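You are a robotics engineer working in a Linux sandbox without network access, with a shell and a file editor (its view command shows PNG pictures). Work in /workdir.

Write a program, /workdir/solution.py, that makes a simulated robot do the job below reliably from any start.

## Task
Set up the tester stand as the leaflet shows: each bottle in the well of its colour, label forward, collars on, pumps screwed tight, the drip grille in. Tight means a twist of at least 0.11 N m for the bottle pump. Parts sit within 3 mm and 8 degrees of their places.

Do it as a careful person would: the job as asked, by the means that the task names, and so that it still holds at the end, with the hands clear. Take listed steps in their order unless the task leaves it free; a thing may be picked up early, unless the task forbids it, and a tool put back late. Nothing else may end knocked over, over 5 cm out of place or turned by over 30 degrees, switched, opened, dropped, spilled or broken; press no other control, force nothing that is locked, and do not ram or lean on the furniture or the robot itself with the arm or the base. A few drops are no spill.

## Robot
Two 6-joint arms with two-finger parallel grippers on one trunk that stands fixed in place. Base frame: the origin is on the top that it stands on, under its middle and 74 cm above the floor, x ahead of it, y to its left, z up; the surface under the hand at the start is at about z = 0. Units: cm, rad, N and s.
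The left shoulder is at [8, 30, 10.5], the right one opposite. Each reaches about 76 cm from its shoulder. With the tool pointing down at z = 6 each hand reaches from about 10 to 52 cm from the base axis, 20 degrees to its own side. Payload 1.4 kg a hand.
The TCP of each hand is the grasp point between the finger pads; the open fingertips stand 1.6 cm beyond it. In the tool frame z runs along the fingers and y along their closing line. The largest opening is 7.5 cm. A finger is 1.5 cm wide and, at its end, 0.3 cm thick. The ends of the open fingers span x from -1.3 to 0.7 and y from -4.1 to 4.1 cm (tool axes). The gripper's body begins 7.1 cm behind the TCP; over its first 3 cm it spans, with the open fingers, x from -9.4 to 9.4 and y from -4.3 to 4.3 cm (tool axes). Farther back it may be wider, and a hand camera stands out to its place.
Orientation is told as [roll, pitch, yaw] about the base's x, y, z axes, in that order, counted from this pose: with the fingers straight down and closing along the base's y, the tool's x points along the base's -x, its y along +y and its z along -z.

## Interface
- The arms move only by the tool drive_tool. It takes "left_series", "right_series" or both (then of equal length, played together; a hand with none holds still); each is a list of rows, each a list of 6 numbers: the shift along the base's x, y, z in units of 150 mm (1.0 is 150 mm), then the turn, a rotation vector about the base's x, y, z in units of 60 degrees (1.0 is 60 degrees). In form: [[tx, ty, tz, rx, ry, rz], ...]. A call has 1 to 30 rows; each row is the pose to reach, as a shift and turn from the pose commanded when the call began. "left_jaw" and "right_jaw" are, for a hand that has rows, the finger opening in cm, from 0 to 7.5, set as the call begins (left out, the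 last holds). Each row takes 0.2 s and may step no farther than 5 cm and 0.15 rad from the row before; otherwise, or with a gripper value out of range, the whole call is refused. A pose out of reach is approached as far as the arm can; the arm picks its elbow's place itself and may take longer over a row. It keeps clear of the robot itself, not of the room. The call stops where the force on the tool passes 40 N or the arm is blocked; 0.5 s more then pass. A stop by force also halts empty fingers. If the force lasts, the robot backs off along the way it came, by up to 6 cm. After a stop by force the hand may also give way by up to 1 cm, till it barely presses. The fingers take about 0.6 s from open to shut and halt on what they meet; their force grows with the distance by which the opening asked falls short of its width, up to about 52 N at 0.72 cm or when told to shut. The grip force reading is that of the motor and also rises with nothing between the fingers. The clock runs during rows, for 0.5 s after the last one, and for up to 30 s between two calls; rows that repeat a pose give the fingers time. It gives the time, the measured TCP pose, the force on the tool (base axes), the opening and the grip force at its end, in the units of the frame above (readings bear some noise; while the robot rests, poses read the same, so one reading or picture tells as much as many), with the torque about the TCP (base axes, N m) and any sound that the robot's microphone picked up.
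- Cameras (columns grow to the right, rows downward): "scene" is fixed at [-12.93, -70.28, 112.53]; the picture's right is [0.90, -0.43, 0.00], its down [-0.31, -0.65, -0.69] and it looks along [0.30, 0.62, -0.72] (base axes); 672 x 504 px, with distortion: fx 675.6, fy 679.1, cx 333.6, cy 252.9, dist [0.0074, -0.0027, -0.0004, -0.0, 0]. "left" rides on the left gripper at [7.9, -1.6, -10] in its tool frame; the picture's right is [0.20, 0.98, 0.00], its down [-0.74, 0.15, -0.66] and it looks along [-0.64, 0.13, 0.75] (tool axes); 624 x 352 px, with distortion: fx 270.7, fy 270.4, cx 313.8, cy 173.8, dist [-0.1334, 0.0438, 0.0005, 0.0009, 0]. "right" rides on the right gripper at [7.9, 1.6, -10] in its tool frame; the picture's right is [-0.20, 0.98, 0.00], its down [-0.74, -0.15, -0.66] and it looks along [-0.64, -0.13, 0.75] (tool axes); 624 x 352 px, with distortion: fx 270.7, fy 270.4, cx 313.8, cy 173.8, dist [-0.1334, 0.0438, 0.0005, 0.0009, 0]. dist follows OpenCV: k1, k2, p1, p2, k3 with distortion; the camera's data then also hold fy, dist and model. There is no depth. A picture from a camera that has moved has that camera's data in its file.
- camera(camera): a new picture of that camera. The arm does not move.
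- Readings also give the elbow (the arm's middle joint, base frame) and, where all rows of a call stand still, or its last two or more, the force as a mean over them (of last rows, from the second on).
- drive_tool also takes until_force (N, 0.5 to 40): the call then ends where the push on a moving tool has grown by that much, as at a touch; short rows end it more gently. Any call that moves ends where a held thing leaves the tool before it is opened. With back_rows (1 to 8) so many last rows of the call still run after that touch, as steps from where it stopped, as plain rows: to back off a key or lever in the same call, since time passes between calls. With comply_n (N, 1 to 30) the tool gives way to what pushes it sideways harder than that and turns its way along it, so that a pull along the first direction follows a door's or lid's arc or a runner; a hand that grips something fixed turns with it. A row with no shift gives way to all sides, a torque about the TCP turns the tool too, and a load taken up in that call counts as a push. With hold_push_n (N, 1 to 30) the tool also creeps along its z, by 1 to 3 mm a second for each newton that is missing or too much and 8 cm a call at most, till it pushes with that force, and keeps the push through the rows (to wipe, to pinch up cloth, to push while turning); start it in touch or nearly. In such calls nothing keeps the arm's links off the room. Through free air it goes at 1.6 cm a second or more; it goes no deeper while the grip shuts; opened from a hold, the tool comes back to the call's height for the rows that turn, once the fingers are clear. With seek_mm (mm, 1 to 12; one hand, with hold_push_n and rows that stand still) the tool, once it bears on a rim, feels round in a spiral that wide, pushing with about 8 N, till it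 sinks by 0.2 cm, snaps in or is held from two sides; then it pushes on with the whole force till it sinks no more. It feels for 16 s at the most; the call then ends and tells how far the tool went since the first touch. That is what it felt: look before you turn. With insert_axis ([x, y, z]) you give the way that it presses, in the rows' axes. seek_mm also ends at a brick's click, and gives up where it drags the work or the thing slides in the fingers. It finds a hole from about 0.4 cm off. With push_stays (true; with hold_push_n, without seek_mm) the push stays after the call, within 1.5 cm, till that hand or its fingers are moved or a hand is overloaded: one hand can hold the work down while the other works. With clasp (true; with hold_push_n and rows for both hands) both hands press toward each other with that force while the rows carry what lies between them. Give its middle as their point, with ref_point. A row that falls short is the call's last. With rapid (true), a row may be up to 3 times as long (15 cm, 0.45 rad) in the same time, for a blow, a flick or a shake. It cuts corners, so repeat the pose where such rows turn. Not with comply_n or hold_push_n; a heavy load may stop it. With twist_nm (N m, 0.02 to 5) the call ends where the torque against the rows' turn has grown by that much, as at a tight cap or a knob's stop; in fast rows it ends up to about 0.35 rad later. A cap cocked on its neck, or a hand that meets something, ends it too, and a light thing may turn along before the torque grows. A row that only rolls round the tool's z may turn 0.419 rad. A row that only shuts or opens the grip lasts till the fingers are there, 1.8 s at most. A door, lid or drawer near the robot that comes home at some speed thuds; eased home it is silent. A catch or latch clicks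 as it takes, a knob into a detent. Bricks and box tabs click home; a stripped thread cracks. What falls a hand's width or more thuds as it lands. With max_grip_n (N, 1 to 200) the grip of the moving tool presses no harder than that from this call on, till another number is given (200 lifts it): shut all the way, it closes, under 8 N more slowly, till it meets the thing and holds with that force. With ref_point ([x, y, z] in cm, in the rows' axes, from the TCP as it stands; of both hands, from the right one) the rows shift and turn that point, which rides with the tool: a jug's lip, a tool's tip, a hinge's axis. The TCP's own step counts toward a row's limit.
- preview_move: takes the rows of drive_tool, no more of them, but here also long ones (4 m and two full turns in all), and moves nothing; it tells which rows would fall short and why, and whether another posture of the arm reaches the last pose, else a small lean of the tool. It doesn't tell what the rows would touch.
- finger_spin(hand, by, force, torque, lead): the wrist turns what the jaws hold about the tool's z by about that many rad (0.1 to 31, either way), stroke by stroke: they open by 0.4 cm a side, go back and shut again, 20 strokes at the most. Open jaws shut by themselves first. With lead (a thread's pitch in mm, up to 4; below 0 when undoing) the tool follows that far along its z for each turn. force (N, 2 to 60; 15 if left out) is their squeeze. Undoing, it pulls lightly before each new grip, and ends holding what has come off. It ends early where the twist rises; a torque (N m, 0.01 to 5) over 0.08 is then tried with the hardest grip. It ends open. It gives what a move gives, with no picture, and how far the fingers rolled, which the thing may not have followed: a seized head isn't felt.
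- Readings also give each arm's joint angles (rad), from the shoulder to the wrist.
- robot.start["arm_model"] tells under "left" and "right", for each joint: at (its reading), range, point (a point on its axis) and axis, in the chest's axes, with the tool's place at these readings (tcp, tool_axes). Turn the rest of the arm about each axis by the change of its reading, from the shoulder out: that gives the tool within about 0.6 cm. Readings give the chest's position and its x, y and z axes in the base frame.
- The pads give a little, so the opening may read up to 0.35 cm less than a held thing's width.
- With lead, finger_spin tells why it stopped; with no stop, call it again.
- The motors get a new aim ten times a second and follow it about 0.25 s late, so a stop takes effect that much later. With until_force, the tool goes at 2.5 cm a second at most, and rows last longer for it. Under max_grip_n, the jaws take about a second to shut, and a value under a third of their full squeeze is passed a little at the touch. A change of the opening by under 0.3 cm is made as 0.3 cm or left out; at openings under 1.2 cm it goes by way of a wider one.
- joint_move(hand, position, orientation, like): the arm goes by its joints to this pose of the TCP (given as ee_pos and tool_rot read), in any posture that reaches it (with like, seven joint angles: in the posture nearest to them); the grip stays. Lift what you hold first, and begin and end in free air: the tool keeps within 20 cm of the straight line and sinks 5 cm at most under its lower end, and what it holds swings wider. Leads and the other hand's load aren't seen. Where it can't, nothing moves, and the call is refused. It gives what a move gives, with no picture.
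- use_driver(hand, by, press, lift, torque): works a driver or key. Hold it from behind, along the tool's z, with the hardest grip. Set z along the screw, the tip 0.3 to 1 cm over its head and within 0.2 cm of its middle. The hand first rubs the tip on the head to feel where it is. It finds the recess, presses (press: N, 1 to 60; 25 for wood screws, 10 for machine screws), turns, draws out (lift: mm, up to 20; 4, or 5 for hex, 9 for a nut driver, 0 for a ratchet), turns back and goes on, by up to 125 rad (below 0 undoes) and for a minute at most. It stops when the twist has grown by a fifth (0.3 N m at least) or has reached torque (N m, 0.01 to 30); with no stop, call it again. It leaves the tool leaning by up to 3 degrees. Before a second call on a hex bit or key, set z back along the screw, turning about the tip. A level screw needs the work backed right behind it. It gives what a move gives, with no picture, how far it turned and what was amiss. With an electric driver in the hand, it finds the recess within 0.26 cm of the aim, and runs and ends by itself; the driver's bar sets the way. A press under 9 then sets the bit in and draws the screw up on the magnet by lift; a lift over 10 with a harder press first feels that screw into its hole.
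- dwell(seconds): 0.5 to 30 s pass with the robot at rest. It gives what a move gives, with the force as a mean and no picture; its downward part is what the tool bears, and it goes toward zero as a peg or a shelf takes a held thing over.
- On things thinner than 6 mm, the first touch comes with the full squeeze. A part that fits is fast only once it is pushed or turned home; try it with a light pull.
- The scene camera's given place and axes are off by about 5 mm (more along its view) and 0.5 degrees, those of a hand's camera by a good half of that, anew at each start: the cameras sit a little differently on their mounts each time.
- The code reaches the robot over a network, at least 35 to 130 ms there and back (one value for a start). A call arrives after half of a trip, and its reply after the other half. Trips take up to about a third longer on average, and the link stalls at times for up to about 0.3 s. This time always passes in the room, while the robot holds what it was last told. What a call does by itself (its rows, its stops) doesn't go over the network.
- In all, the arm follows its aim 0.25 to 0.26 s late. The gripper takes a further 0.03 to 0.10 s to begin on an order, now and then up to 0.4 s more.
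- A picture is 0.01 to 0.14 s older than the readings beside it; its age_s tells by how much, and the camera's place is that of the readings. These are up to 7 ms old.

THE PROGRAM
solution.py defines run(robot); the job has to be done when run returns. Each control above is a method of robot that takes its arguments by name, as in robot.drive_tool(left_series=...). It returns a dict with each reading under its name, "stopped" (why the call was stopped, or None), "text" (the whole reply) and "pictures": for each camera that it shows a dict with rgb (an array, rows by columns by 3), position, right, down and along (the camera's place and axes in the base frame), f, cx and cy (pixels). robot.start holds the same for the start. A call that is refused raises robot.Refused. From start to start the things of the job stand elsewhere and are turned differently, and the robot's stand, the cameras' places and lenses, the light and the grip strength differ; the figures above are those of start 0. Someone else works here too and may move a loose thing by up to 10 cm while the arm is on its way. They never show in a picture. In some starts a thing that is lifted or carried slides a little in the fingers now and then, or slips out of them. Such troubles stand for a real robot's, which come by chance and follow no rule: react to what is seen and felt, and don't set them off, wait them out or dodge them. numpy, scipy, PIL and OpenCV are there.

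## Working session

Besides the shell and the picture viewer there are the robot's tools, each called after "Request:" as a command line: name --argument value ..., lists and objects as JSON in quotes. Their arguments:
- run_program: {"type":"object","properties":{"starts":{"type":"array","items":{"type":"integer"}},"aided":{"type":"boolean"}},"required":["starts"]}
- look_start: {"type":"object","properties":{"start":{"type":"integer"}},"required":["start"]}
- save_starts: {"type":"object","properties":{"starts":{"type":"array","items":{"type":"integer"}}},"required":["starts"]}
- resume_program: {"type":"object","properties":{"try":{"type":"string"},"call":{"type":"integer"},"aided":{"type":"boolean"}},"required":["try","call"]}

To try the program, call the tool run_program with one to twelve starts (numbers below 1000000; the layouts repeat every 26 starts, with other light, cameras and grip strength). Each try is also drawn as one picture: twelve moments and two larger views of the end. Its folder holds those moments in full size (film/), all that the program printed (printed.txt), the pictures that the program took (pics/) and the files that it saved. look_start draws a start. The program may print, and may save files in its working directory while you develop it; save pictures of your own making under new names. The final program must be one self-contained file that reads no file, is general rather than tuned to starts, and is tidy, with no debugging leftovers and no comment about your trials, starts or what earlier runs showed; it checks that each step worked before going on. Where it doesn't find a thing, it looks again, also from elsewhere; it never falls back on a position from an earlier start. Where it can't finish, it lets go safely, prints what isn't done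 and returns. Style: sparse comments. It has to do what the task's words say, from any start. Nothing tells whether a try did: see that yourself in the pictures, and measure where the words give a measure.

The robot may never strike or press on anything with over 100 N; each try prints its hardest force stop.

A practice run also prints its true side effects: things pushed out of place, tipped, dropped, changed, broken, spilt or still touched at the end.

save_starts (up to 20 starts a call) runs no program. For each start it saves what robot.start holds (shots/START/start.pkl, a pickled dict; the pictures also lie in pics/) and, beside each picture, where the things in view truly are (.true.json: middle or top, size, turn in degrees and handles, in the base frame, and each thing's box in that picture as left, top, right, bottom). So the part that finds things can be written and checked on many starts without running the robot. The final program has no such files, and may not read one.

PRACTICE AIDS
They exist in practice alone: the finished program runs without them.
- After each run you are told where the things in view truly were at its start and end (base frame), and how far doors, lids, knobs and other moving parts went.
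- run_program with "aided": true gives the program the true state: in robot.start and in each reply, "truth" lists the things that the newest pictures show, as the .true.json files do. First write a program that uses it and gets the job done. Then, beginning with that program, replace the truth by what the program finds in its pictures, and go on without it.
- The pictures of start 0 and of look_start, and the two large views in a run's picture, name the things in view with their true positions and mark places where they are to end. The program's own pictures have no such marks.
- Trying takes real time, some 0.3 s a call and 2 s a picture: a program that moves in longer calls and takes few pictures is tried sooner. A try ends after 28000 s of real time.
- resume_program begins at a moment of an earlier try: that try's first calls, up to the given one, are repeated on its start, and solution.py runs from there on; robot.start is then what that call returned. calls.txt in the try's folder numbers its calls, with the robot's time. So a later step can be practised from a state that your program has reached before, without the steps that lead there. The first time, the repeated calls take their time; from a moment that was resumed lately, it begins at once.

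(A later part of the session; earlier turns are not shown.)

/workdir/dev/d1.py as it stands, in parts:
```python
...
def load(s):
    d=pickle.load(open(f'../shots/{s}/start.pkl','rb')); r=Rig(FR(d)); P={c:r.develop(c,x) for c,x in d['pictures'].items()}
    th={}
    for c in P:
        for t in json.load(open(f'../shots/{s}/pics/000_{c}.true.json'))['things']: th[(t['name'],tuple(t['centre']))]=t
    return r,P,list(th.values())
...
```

```bash
cd /workdir/dev; cat p3.py; cat u.py | head -60; ls ../shots | wc -l; ls ../shots/1000 ../shots/1000/*
```

```text
# ---------------------------------------------------------------- calibration

class Calibration:
    """The cameras' true mounts, the joints' true zeros and the stand's place, from pictures of stand and fingers."""

    PARTS = {"left": 0, "right": 12, "scene": 24, "stand": 30}
    MOUNT = [0.17, 0.19, 0.45, 0.005, 0.005, 0.005]
    ZEROS = [0.02, 0.012, 0.015, 0.055, 0.04, 0.07]
    SPREAD = np.array((MOUNT + ZEROS) * 2 + [0.5, 0.5, 1.0, 0.009, 0.009, 0.009, 20, 20, 1])
    PLAY = np.array([0.0025, 0.001, 0.0015, 0.002, 0.004, 0.002])
    FLOOR = np.diag(np.array([0.04, 0.04, 0.04, 0.001, 0.001, 0.001]) ** 2)

    def __init__(self, given):
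        self.given, self.sightings, self.origin = given, [], np.eye(4)
        self.x, self.covariance = np.zeros(33), np.diag(self.SPREAD ** 2)
        self.anchors = np.zeros(33), np.diag(self.SPREAD ** -2)

    def mount(self, camera, x=None):
        k = self.PARTS[camera]
        return nudged(self.given[camera], (self.x if x is None else x)[k:k + 6])

    def zeros(self, hand, x=None):
        k = self.PARTS[hand] + 6
        return (self.x if x is None else x)[k:k + 6]

    def count(self, camera):
        return sum(sighting[0] == camera for sighting in self.sightings)

    def stand(self, x=None):
        return self.origin @ flat(*(self.x if x is None else x)[30:])

    def camera(self, camera, q, x=None):
        if camera == "scene":
            return self.mount(camera, x) + np.zeros(np.shape(q)[:-1] + (4, 4))
        return forward(camera, q + self.zeros(camera, x)) @ self.mount(camera, x)

    def apparent(self, camera, q, assumed, x=None):
        """Where the stand seems to be in a picture whose camera is assumed at that pose."""
        return assumed @ inv(self.camera(camera, q, x)) @ self.stand(x)

    def slopes(self, camera, q, assumed):
        here, k = self.apparent(camera, q, assumed), self.PARTS[camera]
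        out = np.zeros(here.shape[:-2] + (6, 33))
        for i in [*range(k, k + (6 if camera == "scene" else 12)), 30, 31, 32]:
            out[..., i] = displacement(here, self.apparent(camera, q, assumed, self.x + 1e-4 * np.eye(33)[i])) / 1e-4
        return here, out

    def noise(self, camera, slopes):
        if camera == "scene":
            return 4 * self.FLOOR
        joints = slopes[:, self.PARTS[camera] + 6:][:, :6] * self.PLAY
        return joints @ joints.T + self.FLOOR

    def see_fingers(self, hand, pictures):
        """Finds the camera's mount from pictures of the open, empty fingers."""
        k, given = self.PARTS[hand], self.given[hand]
        places = [picture.pose for picture in pictures]
        masks = [picture.hidden for picture in pictures]
        for picture in pictures:
            picture.pose, picture.hidden = given, np.zeros_like(picture.hidden)
        slopes = np.array([displacement(np.eye(4), given @ inv(nudged(given, 1e-4 * e))) / 1e-4 for e in np.eye(6)]).T
        spread = slopes @ np.diag(self.SPREAD[k:k + 6] ** 2) @ slopes.T
        fit = Fit(lambda edges: draw_fingers(edges, pictures[0].width), np.eye(4), pictures, spread, (16, 10, 6, 3, 2, 2))
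        for picture, place, mask in zip(pictures, places, masks):
            picture.pose, picture.hidden = place, mask
        if fit.quality > 0.35:
            information = slopes.T @ fit.information @ slopes / max(1.0, fit.support / 80)
            self.anchors[0][k:k + 6] = step_between(given, inv(fit.pose) @ given)
            self.anchors[1][k:k + 6, k:k + 6] = information + np.diag(self.SPREAD[k:k + 6] ** -2)
            self.solve()
        return fit.quality > 0.35

    def see_stand(self, picture, draw, covers=None):
        """Fits the stand in a picture, learns from it and sets the picture's pose to match."""
        camera, q = picture.camera, picture.q
        picture.pose = self.camera(camera, q)
        start, slopes = self.slopes(camera, q, picture.pose)
        noise = self.noise(camera, slopes)
        spread = slopes @ self.covariance @ slopes.T + 4 * noise
        root = np.linalg.cholesky(spread)
        marks = Stand.TAGS
        uv = picture.project(carry(start, marks))
        if not picture.shows(uv).any():
            return False
        doubt = math.sqrt(sum(np.mean(norm(picture.project(carry(displaced(start, d), marks)) - uv)[picture.shows(uv)] ** 2)
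                              for d in root.T))
        reaches = [r for r in (26, 16, 10, 6) if r < 3.5 * doubt] + [4, 3, 2, 2]
        best, random = None, np.random.default_rng(0)
        for attempt in range(16 if doubt > 14 else 6 if doubt > 4 else 1):
            guess = displaced(start, root @ random.normal(size=6) * (attempt > 0))
            fit = Fit(draw, guess, [picture], spread, reaches, start, covers)
            best = fit if best is None or fit.support > best.support else best
            if best.quality > 0.7:
                break
        if best.support < (50 if doubt > 6 else 20) or best.quality < (0.5 if doubt > 6 else 0.35) or best.strain > 5:
            return False
        blur = np.linalg.inv(best.information + 1e-3 * np.linalg.inv(spread))
        measured = displaced(start, (spread + blur) @ np.linalg.solve(spread, displacement(start, best.pose)))
        self.sightings.append((camera, q, picture.pose, measured, np.linalg.inv(blur + noise)))
        self.solve()
        picture.pose = self.stand() @ inv(best.pose) @ picture.pose
        return True

    def solve(self):
        for _ in range(2):
            centre, stiffness = self.anchors
            stiffness, pull = stiffness.copy(), stiffness @ (self.x - centre)
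            for camera in ("left", "right", "scene"):
                own = [s[1:] for s in self.sightings if s[0] == camera][-1 if camera == "scene" else -60:]
                if own:
                    q, assumed, measured, weight = map(np.array, zip(*own))
                    here, slopes = self.slopes(camera, q, assumed)
                    miss = displacement(measured, here)
                    if len(own) > 4:
                        weight = weight / (1 + np.einsum("ni,nij,nj->n", miss, weight, miss) / 25)[:, None, None]
                    stiffness += np.einsum("nia,nij,njb->ab", slopes, weight, slopes, optimize=True)
                    pull += np.einsum("nia,nij,nj->a", slopes, weight, miss)
            self.covariance = np.linalg.inv(stiffness)
            self.x = self.x - self.covariance @ pull
import json, numpy as np, cv2, pickle
from scipy.spatial.transform import Rotation as Ro
np.set_printoptions(precision=3,suppress=True,linewidth=170)
def loadpic(base):
    d=json.load(open(base+'.json')); d['rgb']=cv2.imread(base+'.png')[:,:,::-1].copy(); return d
def camT(d):
    R=np.array([d['right'],d['down'],d['along']],float).T; U,_,V=np.linalg.svd(R)
    T=np.eye(4);T[:3,:3]=U@V;T[:3,3]=d['position'];return T
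def proj(d,P,T=None):
    T=camT(d) if T is None else T
    c=(np.asarray(P,float)-T[:3,3])@T[:3,:3]; x=c[...,0]/c[...,2];y=c[...,1]/c[...,2]
    k1,k2,p1,p2,k3=d['dist']; r=x*x+y*y; g=1+k1*r+k2*r*r
    return np.stack([d['f']*(x*g+2*p1*x*y+p2*(r+2*x*x))+d['cx'],d['fy']*(y*g+p1*(r+2*y*y)+2*p2*x*y)+d['cy']],-1)
def ray(d,uv,T=None):
    T=camT(d) if T is None else T
    K=np.array([[d['f'],0,d['cx']],[0,d['fy'],d['cy']],[0,0,1]])
    n=cv2.undistortPointsIter(np.array(uv,float).reshape(-1,1,2),K,np.array(d['dist'],float),None,None,(3,50,1e-9)).reshape(-1,2)
    v=np.c_[n,np.ones(len(n))]@T[:3,:3].T; return v/np.linalg.norm(v,axis=1)[:,None]
def onz(d,uv,z,T=None):
    T=camT(d) if T is None else T
    v=ray(d,uv,T); return T[:3,3]+v*((z-T[2,3])/v[:,2])[:,None]
def zoom(rgb,box,k,grid=10,gain=1.0):
    x0,y0,x1,y1=box
    M=np.array([[k,0,-k*x0],[0,k,-k*y0]],float)
    im=cv2.warpAffine(rgb,M,(int((x1-x0)*k),int((y1-y0)*k)),flags=cv2.INTER_CUBIC)
    im=(255*(im/255.)**(1/gain)).astype(np.uint8)
    if grid:
        for x in range(-(-x0//grid)*grid,x1,grid):
            cv2.line(im,(int((x-x0)*k),0),(int((x-x0)*k),6),(255,0,0)); cv2.putText(im,str(x),(int((x-x0)*k)-10,16),0,.35,(255,0,0))
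        for y in range(-(-y0//grid)*grid,y1,grid):
            cv2.line(im,(0,int((y-y0)*k)),(6,int((y-y0)*k)),(255,0,0)); cv2.putText(im,str(y),(8,int((y-y0)*k)+4),0,.35,(255,0,0))
    return im
def save(im,f='/tmp/a.png'): cv2.imwrite(f,np.ascontiguousarray(im[:,:,::-1]))
def vcat(L):
    w=max(i.shape[1] for i in L); return np.vstack([np.pad(i,((0,0),(0,w-i.shape[1]),(0,0))) for i in L])
def hcat(L):
    h=max(i.shape[0] for i in L); return np.hstack([np.pad(i,((0,h-i.shape[0]),(0,0),(0,0))) for i in L])
def scatter(pts,xr,yr,w=260,h=300,title='',gx=None,gy=None):
    im=np.full((h,w,3),255,np.uint8); f=lambda x,y:(int((x-xr[0])/(xr[1]-xr[0])*w),int(h-(y-yr[0])/(yr[1]-yr[0])*h))
    for y in (gy if gy is not None else np.linspace(*yr,7)): cv2.line(im,f(xr[0],y),f(xr[1],y),(215,215,215)); cv2.putText(im,'%.3g'%y,f(xr[0],y),0,.33,(0,0,0))
    for x in (gx if gx is not None else np.linspace(*xr,5)): cv2.line(im,f(x,yr[0]),f(x,yr[1]),(215,215,215)); cv2.putText(im,'%.3g'%x,(f(x,0)[0],h-3),0,.33,(0,0,0))
    for x,y,c in pts: cv2.circle(im,f(x,y),2,c,-1)
    cv2.putText(im,title,(60,12),0,.45,(0,0,0)); im[:,-1]=0; im[-1]=0; return im
106
../shots/1000/start.pkl

../shots/1000:
pics
start.pkl

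../shots/1000/pics:
000_left.json
000_left.png
000_left.true.json
000_right.json
000_right.png
000_right.true.json
000_scene.json
000_scene.png
000_scene.true.json
```

```bash
cd /workdir/dev; cat p4.py; python - <<'E'
import json
print(json.load(open('../shots/1000/pics/000_scene.true.json')))
E
```

```text
# ---------------------------------------------------------------- keeping clear

FAR = 4.0
MAST = np.array([(0, 0, 2, 6.0)] + [(-0.25 * z, 0, z, 4.0) for z in range(6, 60, 5)])


def distance_to(solid, points):
    d = np.abs((points - solid.frame[:3, 3]) @ solid.frame[:3, :3]) - solid.half
    x, y = d[..., 0] + solid.radius, d[..., 1] + solid.radius
    side = np.hypot(np.maximum(x, 0), np.maximum(y, 0)) + np.minimum(np.maximum(x, y), 0) - solid.radius
    return np.hypot(np.maximum(side, 0), np.maximum(d[..., 2], 0)) + np.minimum(np.maximum(side, d[..., 2]), 0)


class Room:
    """What one arm has to keep clear of: things, and the balls of the mast and the other arm."""

    def __init__(self, hand, things, balls, ground=0.0):
        self.hand, self.balls, self.ground = hand, balls, ground
        self.solids = [(solid, thing.MARGIN * (k == 0)) for thing in things for k, solid in enumerate(thing.solids())]

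    def gaps(self, balls):
        """For each set of balls, the least distance to anything but the table, up to FAR."""
        shape, balls = balls.shape[:-1], balls.reshape(-1, 4)
        gaps = np.full(len(balls), FAR)
        low, high = (balls[:, :3] - balls[:, 3:] - FAR).T.copy(), (balls[:, :3] + balls[:, 3:] + FAR).T.copy()

        def near(centre, size):
            a, b = centre - size, centre + size
            k = np.flatnonzero((low[2] < b[2]) & (low[1] < b[1]) & (high[1] > a[1]))
            return k[(low[0, k] < b[0]) & (high[0, k] > a[0])]

        for solid, margin in self.solids:
            k = near(solid.frame[:3, 3], np.abs(solid.frame[:3, :3]) @ solid.half)
            if len(k):
                gaps[k] = np.minimum(gaps[k], distance_to(solid, balls[k, :3]) - balls[k, 3] - margin)
        for group in self.balls:
            a, b = (group[:, :3] - group[:, 3:]).min(0), (group[:, :3] + group[:, 3:]).max(0)
            k = near((a + b) / 2, (b - a) / 2)
            if len(k):
                gaps[k] = np.minimum(gaps[k], (cdist(balls[k, :3], group[:, :3]) - group[:, 3]).min(1) - balls[k, 3])
        return gaps.reshape(shape).min(-1)

    def clearance(self, q, at_tool, table=0.0):
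        """The arm's least distance to the room and to itself; the table counts as that much farther unless it is hit."""
        if not len(q):
            return np.zeros(0)
        balls = arm_balls(self.hand, q, at_tool)
        own = sum(map(len, LINK_BALLS.values()))
        hand = balls[:, own:]
        column = np.hypot(norm(hand[..., :2] - BASES[self.hand][:2]), np.maximum(hand[..., 2] - 12, 0)) - 7.3 - hand[..., 3]
        folded = norm(hand[:, ::3, None, :3] - balls[:, None, :8, :3]) - hand[:, ::3, None, 3] - balls[:, None, :8, 3]
        tip = forward(self.hand, q)[:, None, :3, 3]
        balls[..., 3] += 0.04 * np.clip(norm(balls[..., :3] - tip) - 3, 0, 25)
        floor = (balls[:, own - 5:, 2] - balls[:, own - 5:, 3]).min(1) - self.ground
        return np.min([self.gaps(balls), floor + table * (floor > -0.05), column.min(1), folded.min((1, 2)) + 0.5], 0)


def travel(a, b):
    """Roughly how many rows it takes from one posture to another."""
    return norm((b - a) * (11, 10, 9, 7, 7, 6))


def route(room, start, goal, at_tool, pool, cruise, upright=None):
    """Postures that lead clear of the room from start to goal, at the height cruise where that is no long way round."""
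    hand = room.hand
    ends = room.clearance(np.array([start, goal]), at_tool, 0.5)

    def between(a, b):
        return a + (b - a) * np.linspace(0, 1, 3 + int(2.2 * travel(a, b)))[:, None]

    def passable(q):
        tools = forward(hand, q)
        grown = [gap - 0.25 + 0.12 * travel(end, q) for gap, end in zip(ends, (start, goal))]
        good = room.clearance(q, at_tool, 0.5) >= np.minimum(2.2, np.minimum(*grown))
        return good if upright is None else good & (tools[:, 2, :3] @ upright[0] > math.cos(upright[1]))

    raised = [end + (0, -lift, bend, pitch, 0, 0) for end in (start, (start + goal) / 2, goal) for lift, bend, pitch in
              ((0.06, 0, 0.06), (0.12, 0, 0.1), (0.25, 0, 0.1), (0.3, -0.15, 0.1), (0.45, 0.1, 0.1), (0.5, -0.2, 0.2))]
    nearest = pool[np.argsort(travel(start, pool) + travel(goal, pool))]
    for count in (6, 60, 160):
        nodes = np.r_[raised, nearest[:3 * count:3]]
        nodes = nodes[slack(nodes) > 0.1]
        nodes = np.r_[[start, goal], nodes[passable(nodes)] if len(nodes) else nodes]
        heights = [carry(forward(hand, nodes[:, None] * share + nodes * (1 - share)), at_tool[::9, :3])[..., 2].min(-1)
                   for share in (0.17, 0.5, 0.83)]
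        cost = travel(nodes[:, None], nodes) * (1 + np.interp(heights, (0, cruise, 50), (0.15 * cruise, 0, 1.5)).mean(0)) + 3
        known = set()
        for _ in range(40 + count):
            before = dijkstra(cost, indices=0, return_predecessors=True)[1]
            if before[1] < 0:
                break
            way = [1]
            while way[0]:
                way.insert(0, before[way[0]])
            for a, b in zip(way, way[1:]):
                if (a, b) not in known and not passable(between(nodes[a], nodes[b])).all():
                    cost[a, b] = cost[b, a] = np.inf
                    break
                known.add((a, b))
            else:
                return nodes[way[1:]]
    return None


# ---------------------------------------------------------------- driving an arm

class Trouble(Exception):
    """A step did not work; it is looked at and tried anew."""


class HemmedIn(Trouble):
    def __init__(self, arm):
        super().__init__(f"the {arm.hand} arm finds no free way")
        self.arm = arm


class Arm:
    """Joint angles are true ones unless they are called readings; the aim is what the motors are reckoned to be told."""

    def __init__(self, robot, hand, calibration):
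        self.robot, self.hand, self.calibration = robot, hand, calibration
        self.read(robot.start)
        self.aim, self.lost, self.sharp, self.setbacks = self.reading.copy(), True, 1.0, 0
        self.load, self.grip, self.seized, self.span = None, np.eye(4), np.eye(4), 0.0
        self.error, self.parked = np.eye(4), False

    def read(self, reply):
        self.reply, hand = reply, self.hand
        self.shown = pose(reply[hand + "_ee_pos"], Rotation.from_euler("xyz", reply[hand + "_tool_rot"]).as_matrix() @ TOOL_DOWN)
        self.reading = inverse(hand, self.shown)[0]
        joints = joints_read(hand, reply[hand + "_joint angles"])
        if np.abs(self.reading - joints).max() > 0.02:
            self.reading = joints
        self.width, self.force = reply[hand + "_gripper_width"], norm(reply[hand + "_contact_force"])

    @property
    def zeros(self):
        return self.calibration.zeros(self.hand)

    @property
    def q(self):
        return self.reading + self.zeros

    @property
    def tool(self):
        return self.error @ forward(self.hand, self.q)

    def solve(self, tools):
        return inverse(self.hand, tools, self.zeros)

    def balls(self, width=None):
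        balls = gripper_balls(self.hand, self.width if width is None else width)
        if self.load is None:
            return balls
        return np.r_[balls, np.c_[carry(self.grip, self.load.skin), np.zeros(len(self.load.skin))]]

    def friction(self, q):
        """How far each joint stays behind its aim; the shoulder's share grows with the weight that it bears."""
        frames = links(self.hand, q)
        lever = sum(share * norm(frames[k][..., :2, 3] - BASES[self.hand][:2]) for k, share in ((2, 0.18), (3, 0.36), (5, 0.36), (6, 0.1)))
        out = np.tile([0.0055, 0, 0.014, 0.0125, 0.0145, 0.012], (len(q), 1))
        out[:, 1] = 0.0008 * np.maximum(lever - 4, 6)
        return out

    def send(self, aims, jaw=None, **options):
        aims = list(np.clip(aims, LOWER + 0.003, UPPER - 0.003))
        chain, k = [self.aim] + aims, 0
        while k < len(chain) - 1:
            step = displacement(*forward(self.hand, chain[k:k + 2]))
            if norm(step[:3]) > 4.9 or norm(step[3:]) > 0.147:
                chain.insert(k + 1, (chain[k] + chain[k + 1]) / 2)
            else:
                k += 1
        if jaw is not None:
            options[self.hand + "_jaw"] = float(np.clip(jaw, 0, 7.5))
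        for part in np.array_split(chain[1:], (len(chain) + 28) // 30):
            rows = displacement(forward(self.hand, self.aim), forward(self.hand, part)) / np.repeat([15, PI / 3], 3)
            self.read(self.robot.drive_tool(**{self.hand + "_series": rows.tolist()}, **options))
            self.aim = part[-1]
            if self.reply["stopped"]:
                self.aim, self.lost = self.reading.copy(), True
                return self.reply["stopped"]
        return None

    def lead(self, path):
        """The aims for a path of postures: past each by what the joints' friction takes."""
        path = np.array(path) - self.zeros
        senses, sense = [], np.zeros(6)
        for step in np.diff(np.r_[[self.reading], path], axis=0):
            sense = np.where(np.abs(step) > 0.0012 / min(len(path), 4), np.sign(step), sense)
            senses.append(sense)
        return path + self.friction(path) * np.array(senses), sense

    def follow(self, path, free=True, **options):
        """Drives through postures, one a row; in free air, where it ends tells what the aim truly is."""
        aims, sense = self.lead(path)
        stopped = self.send(np.r_[aims, aims[-1:]], **options)
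        if stopped:
            raise Trouble(f"the {self.hand} arm was stopped: {stopped}")
        if free:
            lag, friction = self.aim - self.reading, self.friction(self.reading[None])[0]
            short = np.where(sense != 0, lag - friction * sense, lag - np.clip(lag, -friction, friction))
            self.aim = self.aim - short * np.where(self.lost | (np.abs(short) > 0.011), 0.9, 0.45)
            self.lost = False

    def glide(self, postures, pace=1.0, **options):
        path = [self.q]
        for q in postures:
            tools = forward(self.hand, path[-1] + (q - path[-1]) * np.linspace(0, 1, 9)[:, None])
            steps = displacement(tools[:-1], tools[1:])
            rows = 8 * max(norm(steps[:, :3]).max() / 4.6, norm(steps[:, 3:]).max() / 0.138)
            rows = max(rows, np.abs(q - path[-1]).max() / 0.2) / pace
            path += list(np.linspace(path[-1], q, 2 + int(rows))[1:]) + [q]
        self.follow(path[1:-1], **options)

    def line(self, tool, speed=8.0, exact=True, **options):
        """Drives straight to a pose of the tool, at that many cm a second; unless exact, joints may stop at their ends."""
        step = displacement(self.tool, tool)
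        rows = 1 + int(5 * max(norm(step[:3]), 20 * norm(step[3:])) / speed)
        path, margin = self.solve(inv(self.error) @ blend(self.tool, tool, np.arange(1, rows + 1) / rows))
        if exact and margin.min() < -0.03:
            raise Trouble(f"the {self.hand} arm can't reach so far")
        self.follow(path, **options)

    def miss(self, tool, marks, weights=(1, 1, 0.4)):
        """How far the worst of some points of the tool is from where that pose has it."""
        return norm((carry(self.tool, marks) - carry(tool, marks)) * weights).max()

    def settle(self, tool, within, marks=np.outer([-3, 1], EZ), weights=(1, 1, 0.4)):
        for _ in range(4):
            if self.miss(tool, marks, weights) < within or self.force > 16:
                break
            self.line(tool)

    def jaws(self, width, force=200):
        if self.send([self.aim], width, max_grip_n=force):
            raise Trouble(f"the {self.hand} fingers were stopped")

    def let_go(self, width):
        self.load = None
        if self.send([self.aim], width, max_grip_n=200):
            self.jaws(width)
        self.aim, self.lost = self.reading.copy(), True
{'time_s': 0.0, 'things': [{'name': 'blue tester bottle', 'centre': [26.3, 9.1, 5.7], 'size': [4.6, 3.6, 11.4], 'yaw': 9.0, 'tilt': 0, 'foot_top_z': [0.0, 11.4], 'box': [297, 138, 318, 174]}, {'name': 'tester collar', 'centre': [46.7, -5.6, 0.5], 'size': [3.6, 3.4, 1.0], 'yaw': -132.0, 'tilt': 0, 'foot_top_z': [0.0, 1.0], 'box': [400, 197, 416, 210]}, {'name': 'orange tester bottle', 'centre': [34.1, 16.1, 5.7], 'size': [4.6, 3.6, 11.4], 'yaw': -2.0, 'tilt': 0, 'foot_top_z': [0.0, 11.4], 'box': [322, 112, 343, 153]}, {'name': 'green tester bottle', 'centre': [43.9, 13.7, 5.7], 'size': [4.6, 3.6, 11.4], 'yaw': -153.0, 'tilt': 0,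 'foot_top_z': [0.0, 11.4], 'box': [361, 111, 385, 154]}, {'name': 'tester collar', 'centre': [12.8, -52.6, 0.5], 'size': [3.6, 3.4, 1.0], 'yaw': -56.0, 'tilt': 0, 'foot_top_z': [0.0, 1.0], 'box': [307, 433, 328, 456]}, {'name': 'pink tester bottle', 'centre': [14.5, 0.1, 5.7], 'size': [4.6, 3.6, 11.4], 'yaw': 177.0, 'tilt': 0, 'foot_top_z': [0.0, 11.4], 'box': [254, 176, 280, 220]}, {'name': 'tester collar', 'centre': [12.8, -23.3, 0.5], 'size': [3.6, 3.4, 1.0], 'yaw': 149.0, 'tilt': 0, 'foot_top_z': [0.0, 1.0], 'box': [286, 296, 292, 308]}, {'name': 'drip grille', 'centre': [28.8, 36.7, 0.7], 'size': [28.0, 3.6, 1.4], 'yaw': 64.0, 'tilt': 0, 'foot_top_z': [0.0, 1.4], 'box': [275, 66, 312, 138]}, {'name': 'bottle pump', 'centre': [46.9, -28.5, 1.5], 'size': [3.1, 4.6, 11.4], 'yaw': 163.0, 'tilt': 93, 'foot_top_z': [-0.9, 3.8], 'box': [429, 259, 460, 303]}, {'name': 'bottle pump', 'centre': [37.5, -32.5, 1.9], 'size': [3.1, 4.6, 11.4], 'yaw': 101.0, 'tilt': 93, 'foot_top_z': [-0.5, 4.2], 'box': [381, 296, 437, 320]}, {'name': 'bottle pump', 'centre': [23.0, -27.1, 1.5], 'size': [3.1, 4.6, 11.4], 'yaw': 153.0, 'tilt': 93, 'foot_top_z': [-0.9, 3.8], 'box': [325, 275, 347, 327]}, {'name': 'bottle pump', 'centre': [44.6, -36.3, 1.6], 'size': [3.1, 4.6, 11.4], 'yaw': -138.0, 'tilt': 90, 'foot_top_z': [-0.1, 3.2], 'box': [422, 304, 480, 320]}, {'name': 'leaflet', 'centre': [65.9, -22.5, 13.3], 'size': [42.0, 19.3, 26.5], 'yaw': -89.0, 'tilt': 0, 'foot_top_z': [0.0, 26.5], 'box': [446, 79, 662, 337]}, {'name': 'sealed cotton pads carton', 'centre': [68.0, 42.0, 4.5], 'size': [13.0, 10.0, 9.0], 'yaw': -89.0, 'tilt': 0, 'foot_top_z': [0.0, 9.0], 'box': [397, 24, 450, 83]}]}
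```

```bash
cd /workdir/dev; cat p2.py
```

```text
# ---------------------------------------------------------------- the things

Solid = namedtuple("Solid", "frame half radius")


def block(x, y, low, high, radius=0.0, at=np.eye(4)):
    """An upright box with half sizes x and y, its upright edges rounded."""
    return Solid(at @ pose((0, 0, (low + high) / 2)), np.array([x, y, (high - low) / 2]), radius)


def drum(radius, low, high, at=np.eye(4)):
    return block(radius, radius, low, high, radius, at)


def rim(x, y, radius, z, count=24):
    a = (np.arange(count) + 0.5) * 2 * PI / count
    way = np.c_[np.cos(a), np.sin(a)]
    return np.c_[np.sign(way) * (x - radius, y - radius) + radius * way, z + 0 * a]


def octagon(x, y, z, chamfer=0.46):
    return np.r_[grid([-x, x], [chamfer - y, y - chamfer], [z]), grid([chamfer - x, x - chamfer], [-y, y], [z])]


def corners(solid):
    (x, y, z), count = solid.half, 12 if solid.radius else 4
    return carry(solid.frame, np.r_[rim(x, y, solid.radius, -z, count), rim(x, y, solid.radius, z, count)])


# the heights over the seat at which a part meets an opening and at which it is surely in, and the play that it has there
Gate = namedtuple("Gate", "entry inside play")
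Grips = namedtuple("Grips", "tool width opening cost")
# a stretch of a thing, along a frame's z, that the fingers can close on from any side
Shaft = namedtuple("Shaft", "frame length width opening")
PADS = np.array([0.05, 0, 0.72])


def leaning(turns, leans):
    """Tool axes that point down, lean toward the side away from the camera and are turned about the vertical."""
    return rot(np.outer(turns, EZ)) @ TOOL_DOWN @ rot(np.outer(leans, -EY))


def pinching(axes, x, tip):
    """Tool poses with the fingertips' pads over (x, 0) and their lowest corner at the height tip."""
    position = -axes @ (0.05, 0, 1.1) + np.outer(x, EX)
    position[:, 2] = tip - (axes[:, 2] @ np.transpose([(-0.45, 0, 1.55), (0.6, 0, 1.6), (-1.3, 0, 0.3)])).min(1)
    return pose(position, axes)


def round_shaft(shaft, along, turn, lean, skew):
    """Tool poses with the pads round the shaft, their closing line that much askew."""
    axes = leaning(turn, 0 * lean) @ rot(np.outer(skew, EX)) @ rot(np.outer(lean, -EY))
    return shaft.frame @ pose(np.outer(along, EZ) - axes @ (PADS + 0.25 * EZ), axes)


def with_openings(tool, width, cost):
    width = width + np.zeros(len(tool))
    return Grips(np.r_[tool, tool], np.r_[width, width], np.r_[width + 2.4, width + 1.1], np.r_[cost, cost + 1.5])


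def joined(*grips):
    return Grips(*map(np.concatenate, zip(*grips)))


class Thing:
    """A part goes to its seat through GATES and is let go at the height RELEASE over it; the open hand stands BACK from it.

    It counts as seated if it then seems no more than ASTRAY beside its seat and PROUD above it.
    """

    SOLIDS, GATES, SHAFTS, MARGIN, RELEASE, BACK, SQUEEZE = (), (), (), 0.0, -0.3, 4.5, 45
    SPREAD, FINEST, ASTRAY, PROUD = (2.0, 2.0, 0.2, 0.012, 0.012, 0.4), 99, 0.5, 0.45

    def __init__(self, place, colour=None):
        self.pose, self.colour = place, colour
        self.spread, self.merit, self.views = np.diag(np.square(self.SPREAD)), 0.0, []
        self.sure, self.seated, self.label = False, False, 0.0
        self.failures, self.stuck, self.hindered, self.tried = 0, 0, False, []

    def __str__(self):
        return " ".join(filter(None, (self.colour, type(self).__name__.lower())))

    def solids(self, place=None):
        return [s._replace(frame=(self.pose if place is None else place) @ s.frame) for s in self.SOLIDS]

    def variants(self, place):
        """Other poses that look much the same."""
        return []

    def odds(self, place):
        """How natural it is for the thing to rest like that."""
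        return 1.0

    def rests(self):
        """The poses in which it may be put down on the origin."""
        return np.eye(4)[None]

    def laid_down(self):
        """Its pose when it is put down on the origin just as it is tilted."""
        return pose(-(self.skin @ self.pose[2, :3]).min() * EZ, self.pose[:3, :3])

    def seat_costs(self, tools):
        """How unfit each grip is for putting the thing in its seat."""
        return np.zeros(len(tools))

    @property
    def centre(self):
        return point(self.pose, self.SOLIDS[0].frame[:3, 3])

    @property
    def hover(self):
        return self.GATES[0].entry + 1.2

    @property
    def daring(self):
        """How much of the margin round the hand is given up for a thing that no grip was found for."""
        return 0.2 * min(self.stuck, 4)

    @property
    def ready(self):
        """Whether it may go to its seat without being put down and looked at first."""
        return True

    @property
    def tilt(self):
        return angle_between(self.pose[:3, 2], EZ)

    @cached_property
    def skin(self):
        """Points all over the thing, in its own frame."""
        points = []
        for s in self.SOLIDS:
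            if s.radius:
                levels = np.linspace(-s.half[2], s.half[2], 2 + int(s.half[2]))
                local = np.concatenate([rim(*s.half[:2], s.radius, z, 8 if s.radius > 0.5 else 2) for z in levels])
            else:
                local = grid(*[np.linspace(-h, h, 2 + int(h / 1.2)) for h in s.half])
            points.append(carry(s.frame, local))
        return np.concatenate(points)


class Stand(Thing):
    """Its x runs along it to the right and its y to the back."""

    LENGTH, DEPTH, TOP = 16.4, 6.25, 3.2
    WELLS = grid((np.arange(4) - 1.5) * 8.2, [2.76], [0.8])
    TROUGH = np.array([0, -3.5, 2.6])
    TAGS = grid(WELLS[:, 0], [-0.375], [TOP + 0.04])
    SOLIDS = block(LENGTH, DEPTH, 0, TOP), block(LENGTH + 2.2, 1.4, 0, 0.4)
    colours = ("tag",) * 4

    def draw(self, edges):
        def free(points):
            return (points[:, 2] > self.TOP - 0.01) | ((np.abs(points[:, 1]) > 2) & (points[:, 1] > 0.01 - self.DEPTH))

        edges.outline(corners(self.SOLIDS[0]), "purple", 0.7, keep=free)
        for tag, paint in zip(self.TAGS, self.colours):
            edges.outline(tag + grid([-2.3, 2.3], [-0.445, 0.445], [0]), paint)


class Rack(Thing):
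    BESIDE_STAND, TOP = flat(32.1, -1.67), 8.4
    SOLIDS, SPREAD = (block(7.05, 7.05, 0, TOP), block(9.4, 1.4, 0, 0.4)), (0.4, 0.4, 0.3, 0.004, 0.004, 0.008)

    def draw(self, edges):
        edges.outline(corners(self.SOLIDS[0]), "shade", 0.9)
        for hole in grid([-4.2, 4.2], [-4.2, 4.2], [0]):
            edges.outline(circle(0.68, self.TOP, 12) + hole, "shade", 0.4, weight=1.5)


class Leaflet(Thing):
    FACE = pose((0, -9.65, 0), rot(-28 * DEG * EX))
    SOLIDS, MARGIN = (block(21, 2.5, 0, 30, at=FACE @ pose((0, 2.5, 0))), block(21, 9.65, 0, 0.3)), 0.7
    SPREAD = (1.5, 1.5, 0.1, 0.003, 0.003, 0.03)

    def draw(self, edges):
        edges.outline(carry(self.FACE, grid([-21, 21], [0], [0.2, 29.9])), "shine", 1.0)


class Wall(Thing):
    SOLIDS = (block(150, 20, 0, 100, at=pose((0, 20, 0))),)


class Cartons(Thing):
    """The back corner of the table, where stock is kept."""

    BESIDE_STAND = flat(-55, 33.5)
    SOLIDS, MARGIN = (block(16, 7, 0, 9.5),), 1.0


class Bottle(Thing):
    """It stands on its origin, with the label toward -y."""

    SHOULDER, MOUTH, GATES, BACK, LEGIBLE = 9.0, 11.4, (Gate(2.4, 0.2, 0.3),), 6.5, 0.35
    SOLIDS = block(2.3, 1.8, 0, SHOULDER, 0.55), drum(1.1, SHOULDER, MOUTH)
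    BODY = np.r_[octagon(2.26, 1.75, 0), octagon(2.26, 1.75, 8.63), octagon(2.0, 1.5, SHOULDER - 0.03)]
    NECK = np.r_[circle(1.04, SHOULDER), circle(1.04, 10.2)]
    THREAD = np.r_[circle(1.08, 10.2), circle(1.08, 11.2), circle(0.93, MOUTH)]
    LABEL = grid([-1.7, 1.7], [-1.75], [2.52, 7.92])

    def draw(self, edges):
        paint, facing = "any " + self.colour, unit(edges.eye - np.outer([5, self.SHOULDER, self.MOUTH], EZ))

        def plain(points):
            return ((points[:, 2] > 2.8) | (not self.seated)) & ((points[:, 2] < 8.9) | (abs(facing[1, 2] - 0.15) > 0.15))

        edges.outline(self.BODY, paint, 0.35, behind=[self.NECK, self.THREAD], keep=plain)
        edges.outline(self.THREAD, paint, 0.2, behind=[self.BODY, self.NECK])
        edges.outline(self.NECK, paint, 0.2, behind=[self.BODY, self.THREAD])
        if facing[0, 1] < -0.3:
            edges.outline(self.LABEL, paint, 0.5, hole=True, keep=plain)
        if facing[2, 2] > 0.3 and norm(edges.eye) < 60:
            edges.outline(circle(0.8, self.MOUTH), "shade", 0.25)

    def variants(self, place):
        return [place @ flat(0, 0, yaw) for yaw in np.arange(1, 10) * PI / 5]

    def odds(self, place):
        return 1.0 if place[2, 2] > 0.99 else 0.8

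    @property
    def ready(self):
        return self.label > self.LEGIBLE

    def rests(self):
        return np.array([np.eye(4), self.laid_down()][:1 + (self.tilt > 1.2)])

    def grips(self):
        widest = 135 if self.tilt > 1.2 else 90
        turn, lean = grid(np.arange(4) * PI / 2, np.arange(-widest, widest + 1, 9) * DEG).T
        narrow = np.abs(np.sin(turn)) < 0.5
        body = with_openings(pose((0, 0, 6.5), leaning(turn, lean)), np.where(narrow, 3.6, 4.6),
                             np.minimum(2 * (lean - 0.35) ** 2, 7) + 0.4 * narrow)
        turn, lean = grid(np.arange(18) * PI / 9, np.array([66, 80, 86]) * DEG).T
        axes, farthest = leaning(turn, lean), lean > 83 * DEG
        tool = pose(np.outer(10.4 + 0.2 * farthest, EZ) - axes @ PADS, axes) @ pose(np.outer(-0.23 * farthest, EZ))
        neck = with_openings(tool, 2.2, 4 + 3 * farthest)
        return joined(body, neck)


class Collar(Thing):
    SOLIDS, GATES, RELEASE = (drum(1.8, 0, 1),), (Gate(2.4, 1.55, 0.2),), 0.25
    SPREAD = (1.5, 1.5, 0.2, 0.02, 0.02, 0.01)
    OUTSIDE, BORE = np.r_[circle(1.79, 0, 32), circle(1.79, 1, 32)], (circle(1.2, 0, 32), circle(1.2, 1, 32))

    def draw(self, edges):
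        edges.outline(self.OUTSIDE, "any yellow", 0.25)
        for ring, other in (self.BORE, self.BORE[::-1]):
            edges.outline(ring, "any yellow", 0.25, inside=[other], hole=True)

    def grips(self):
        turn, lean = grid(np.arange(24) * PI / 12, np.arange(-30, 41, 10) * DEG).T
        return with_openings(pinching(leaning(turn, lean), 0 * turn, 0.1), 3.5, 3.5 * lean ** 2)


class Grille(Thing):
    TOP, SLOTS, GATES = 1.4, np.arange(-13.0, 14), (Gate(0.6, -0.3, 0.22),)
    SPREAD, FINEST, PROUD = (0.3, 0.3, 0.3, 0.012, 0.012, 0.03), 2, 0.33
    SOLIDS = (block(14, 1.8, 0, TOP),)

    def draw(self, edges):
        if unit(edges.eye - self.TOP * EZ)[2] > 0.12:
            edges.rectangles(grid(self.SLOTS, [0], [self.TOP]), 0.21, 1.5, "shade")

    def odds(self, place):
        return 1.0 if place[2, 2] > 0.9995 else 0.85

    @property
    def ready(self):
        return abs(self.pose[2, 1]) < 0.5

    def rests(self):
        """One that stands on its edge is put down so far tilted that it falls flat."""
        axes = rot(0 * EX if self.ready else math.copysign(0.7, self.pose[2, 1]) * EX)
        return pose(-(self.skin @ axes[2]).min() * EZ, axes)[None]

    def grips(self):
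        turn, lean, x = grid([0, PI], np.arange(-32, 33, 8) * DEG, [-4, -2, 0, 2, 4]).T
        cost = 10 * lean ** 2 + 0.2 * (x - 1.5 * np.cos(turn)) ** 2
        if self.ready:
            return with_openings(pinching(leaning(turn, lean), x, 0.65), 3.6, cost)
        up = np.sign(self.pose[2, 1])
        edge = pose((0, -1.8 * up, self.TOP / 2), rot(-up * PI / 2 * EX))
        return with_openings(edge @ pinching(leaning(turn, lean), x, 2.0), self.TOP, cost)


class Pump(Thing):
    """Its origin is under the cap, with the head toward +z and the spout toward +x."""

    TIP, REST, GATES = -7.1, 10.5, (Gate(8.0, 4.8, 0.6), Gate(0.9, -0.2, 0.22))
    THREAD, wound, tight, begun_anew = 730 * DEG, 0.0, False, False
    SHAFTS = (Shaft(pose(0.6 * EZ), 2.9, 3.04, 4.3), Shaft(pose(-6.2 * EZ), 4.0, 0.44, 2.1),
              Shaft(hinge(1, PI / 2, (1.9, 0, 3.72)), 0.7, 0.73, 2.0))
    SPREAD, ASTRAY, PROUD = (1.2, 1.2, 0.6, 0.14, 0.14, 0.14), 1.1, 1.4
    SOLIDS = (drum(1.52, 0, 1.85), drum(1.35, 1.85, 4.25), block(0.95, 0.36, 3.35, 4.1, at=pose((2, 0, 0))),
              drum(0.42, -1.6, 0), drum(0.22, TIP, -1.6))
    CAP = np.r_[circle(1.54, 0), circle(1.54, 1.85)]
    HEAD = np.r_[circle(1.35, 2.45), circle(1.35, 3.9), circle(1.05, 4.25)]
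    SPOUT = grid([1.2, 2.95], [-0.36, 0.36], [3.35, 4.1])
    HOUSING = np.r_[circle(0.42, 0, 12), circle(0.42, -1.2, 12), circle(0.22, -1.8, 12)]
    TUBE = np.r_[circle(0.22, -2, 12), circle(0.22, TIP + 0.4, 12), circle(0.15, TIP, 12)]

    def draw(self, edges):
        edges.outline(self.CAP, "ink", 0.25, behind=[self.HEAD, self.HOUSING, self.SPOUT])
        edges.outline(self.HEAD, "ink", 0.25, behind=[self.CAP, self.SPOUT])
        edges.outline(self.SPOUT, "ink", 0.2, behind=[self.HEAD, self.CAP])
        if not self.seated:
            paint = "pale" if abs(self.pose[2, 2]) < 0.62 else "grey"
            edges.outline(self.TUBE, paint, 0.3, behind=[self.CAP, self.HEAD, self.HOUSING])
            edges.outline(self.HOUSING, paint, 0.2, behind=[self.CAP, self.HEAD, self.TUBE])
            if unit(edges.eye)[2] < -0.25 and norm(edges.eye) < 25:
                edges.outline(circle(1.2, 0), "shade", 0.25, behind=[self.HOUSING])

    def variants(self, place):
        return [place @ flat(0, 0, roll) for roll in np.arange(1, 7) * 2 * PI / 7]

    def odds(self, place):
        level = math.exp(-0.5 * ((place[2, 3] - 1.65) / 0.5) ** 2 - 0.5 * ((place[2, 2] + 0.06) / 0.12) ** 2)
        return 0.6 if place[2, 2] < -0.9 else 0.82 + 0.18 * level

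    @property
    def lying(self):
        return abs(self.pose[2, 2]) < 0.88

    def rests(self):
        turns = np.arange(12) if not self.lying else np.arange(-2, 3) if self.stuck else np.zeros(1)
        rolls = math.atan2(self.pose[2, 1], self.pose[2, 0]) + turns * PI / 6
        axes = rot(-93 * DEG * EY) @ rot(np.outer(-rolls, EZ))
        heights = np.maximum(-(axes[:, 2] @ self.skin.T).min(1), 1.55)
        return pose(np.outer(heights, EZ) + axes @ (0, 0, 1.4) * (1, 1, 0), axes)

    def grips(self):
        """By the cap; a pump that stands on its head can also be taken by its tube, to be laid down."""
        lying = self.lying
        level = math.atan2(self.pose[2, 1], self.pose[2, 0]) * (lying or self.tilt < 0.5)

        def across(rolls, leans, heights):
            side, roll, lean, z = grid([0, PI], np.array(rolls) * DEG, np.array(leans) * DEG, heights).T
            axes = leaning(level + side + roll, lean)
            keep = (axes[:, :2, 2] @ self.pose[2, :2] < 0) | (not lying)
            return pose(np.outer(z, EZ) - axes @ PADS, axes)[keep], roll[keep], lean[keep]

        tool, roll, lean = across(np.arange(-2, 3) * 10 if lying else np.arange(-4, 5) * 20,
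                                  [-102, -90, -78, -64, 46, 55, 64, 73, 82, 91, 102], [0.95])
        end_on = (lean < 0) * np.maximum(1.5, 12 * (lean + 1.65))
        grips = with_openings(tool, 3.04, 14 * roll ** 2 * lying + end_on + 0.5 * (np.abs(lean) - 1.2) ** 2)
        gaps = self.spout_gaps(grips.tool, grips.width)
        grips = grips._replace(cost=grips.cost + 5 * np.maximum(0.6 - gaps, 0))
        grips = Grips(*(column[gaps > 0.33] for column in grips))
        if lying or self.tilt < 0.5:
            return grips
        tool, roll, lean = across(np.arange(-4, 5) * 20, [-135, -120, 105, 120, 135], [-3.7, -5.6])
        thin = np.full(len(tool), 0.44)
        tube = tool @ pose(-0.2 * EZ), thin, thin + 1.8, 5 + 4 * roll ** 2 - 0.3 * tool[:, 2, 3]
        return joined(grips, tube)

    def seat_costs(self, tools):
        """Held by its tube it can't be put in, and only badly unless the camera sees the tube from the side."""
        return np.where(point(tools, PADS)[:, 2] < -0.5, np.inf, np.interp(-tools[:, 2, 0], (0.89, 0.95), (9, 0)))

    def spout_gaps(self, tools, width):
        """How far the spout is from the fingers' way when they close to that width; tools are in the pump's frame."""
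        x, y, z = carry(inv(tools), grid(np.linspace(1.3, 2.95, 8), [-0.36, 0.36], [3.35, 4.1])).T
        return np.max([width / 2 + 0.25 - np.abs(y), x - 0.8, z - 1.6, 0.78 * (0.81 * z - 1.56 - x)], 0).min(0)


# ---------------------------------------------------------------- the robot's shape

FINGER = np.array([(0.46, 0, 1.6), (0.745, 0.19, 1.35), (0.79, 0.656, -1.41), (0.86, 1.92, -4.6),
                   (-0.47, -0.04, 1.25), (-1.56, -0.05, 0.0), (-3.99, 0.06, -3.0)])
# along a finger: z, its far and near edges in x, its thickness, and the number of balls across it
FINGER_CUTS = ((1.45, -0.5, 0.65, 0.3, 3), (0.8, -1.0, 0.75, 0.36, 3), (0.0, -1.6, 0.8, 0.48, 4),
               (-0.9, -2.3, 0.8, 0.62, 4), (-1.9, -3.1, 0.8, 0.9, 4), (-3.1, -4.1, 0.85, 1.35, 4),
               (-4.5, -5.2, 0.9, 1.9, 4), (-6.0, -7.5, 0.9, 2.4, 4))
LINK_BALLS = {1: [(0, 0, z, 4.2) for z in (8, 14, 20)],
              2: [(3, 0, 3, 6.5)] + [(x, 0, 6, 3.6) for x in (10, 15, 20, 24)],
              3: [(0, 0, 0, 4.5), (7.4, 0, 7, 4), (7.4, 0, 3, 3.6)],
              5: [(0, 0, 0, 3.4), (4, 0, 0, 3.4)]}


def draw_fingers(edges, width):
    for side in (-1, 1):
        ends = (FINGER + (0, width / 2, 0)) * (1, side, 1)
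        for i, j in ((0, 1), (1, 2), (2, 3), (4, 5), (5, 6)):
            z = (ends[i, 2] + ends[j, 2]) / 2
            inner = (-0.3, side * (width / 2 + 0.15), z - 0.5) if i < 4 else (0.7, side * (width / 2 + 0.2), z)
            edges.line(ends[i], ends[j], np.array(inner), "dark", 0.15 if i in (0, 1, 4) else 0.3)


def finger_clouds(width):
    tip = [(0.5, 0, 1.65), (0.8, 0.25, 1.45), (-0.4, 0, 1.5), (-0.4, 0.25, 1.45),
           (0.8, 0, -1.4), (0.8, 0.7, -1.4), (-2.7, 0, -1.4), (-2.7, 0.7, -1.4)]
    root = tip[4:] + [(0.9, 0, -7), (0.9, 2.5, -5.6), (0.9, 2.5, -7), (-7.2, 0, -7), (-7.2, 2.5, -7)]
    return [(np.array(piece) + (0, width / 2, 0)) * (1, side, 1) for piece in (tip, root) for side in (-1, 1)]


def finger_balls(width):
    """Balls (x, y, z, radius) that fill the fingers, in the tool's frame."""
    return np.array([(x, side * (width + thick) / 2, z, thick / 2) for side in (-1, 1)
                     for z, far, near, thick, count in FINGER_CUTS
                     for x in np.linspace(far + thick / 2, near - thick / 2, count)])


def gripper_balls(hand, width):
    balls = [(x, y, -8.4, 1.7) for x in (-7.9, -5.4, -3, -0.6) for y in (-2.9, 0, 2.9)]
    aside = -1.7 if hand == "left" else 1.7
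    balls += [(x, aside * x / 8.6, -11.8, 1.2) for x in (1, 3.5, 6)] + [(8.6, aside, -10.9, 2.0)]
    edges = [(-8.8, y, -7.7, 0.7) for y in np.linspace(-3.6, 3.6, 5)]
    edges += [(-7.5, side * (width / 2 + y), -6.1, 0.6) for side in (-1, 1) for y in (0.6, 1.8)]
    return np.r_[edges, finger_balls(width), balls]


def moved_balls(frames, balls):
    balls = np.asarray(balls, float)
    centres = carry(frames, balls[:, :3])
    return np.concatenate([centres, np.broadcast_to(balls[:, 3:], centres.shape[:-1] + (1,))], -1)


def arm_balls(hand, q, at_tool):
    frames = links(hand, q)
    return np.concatenate([moved_balls(frames[k], balls) for k, balls in (*LINK_BALLS.items(), (6, at_tool))], -2)
```

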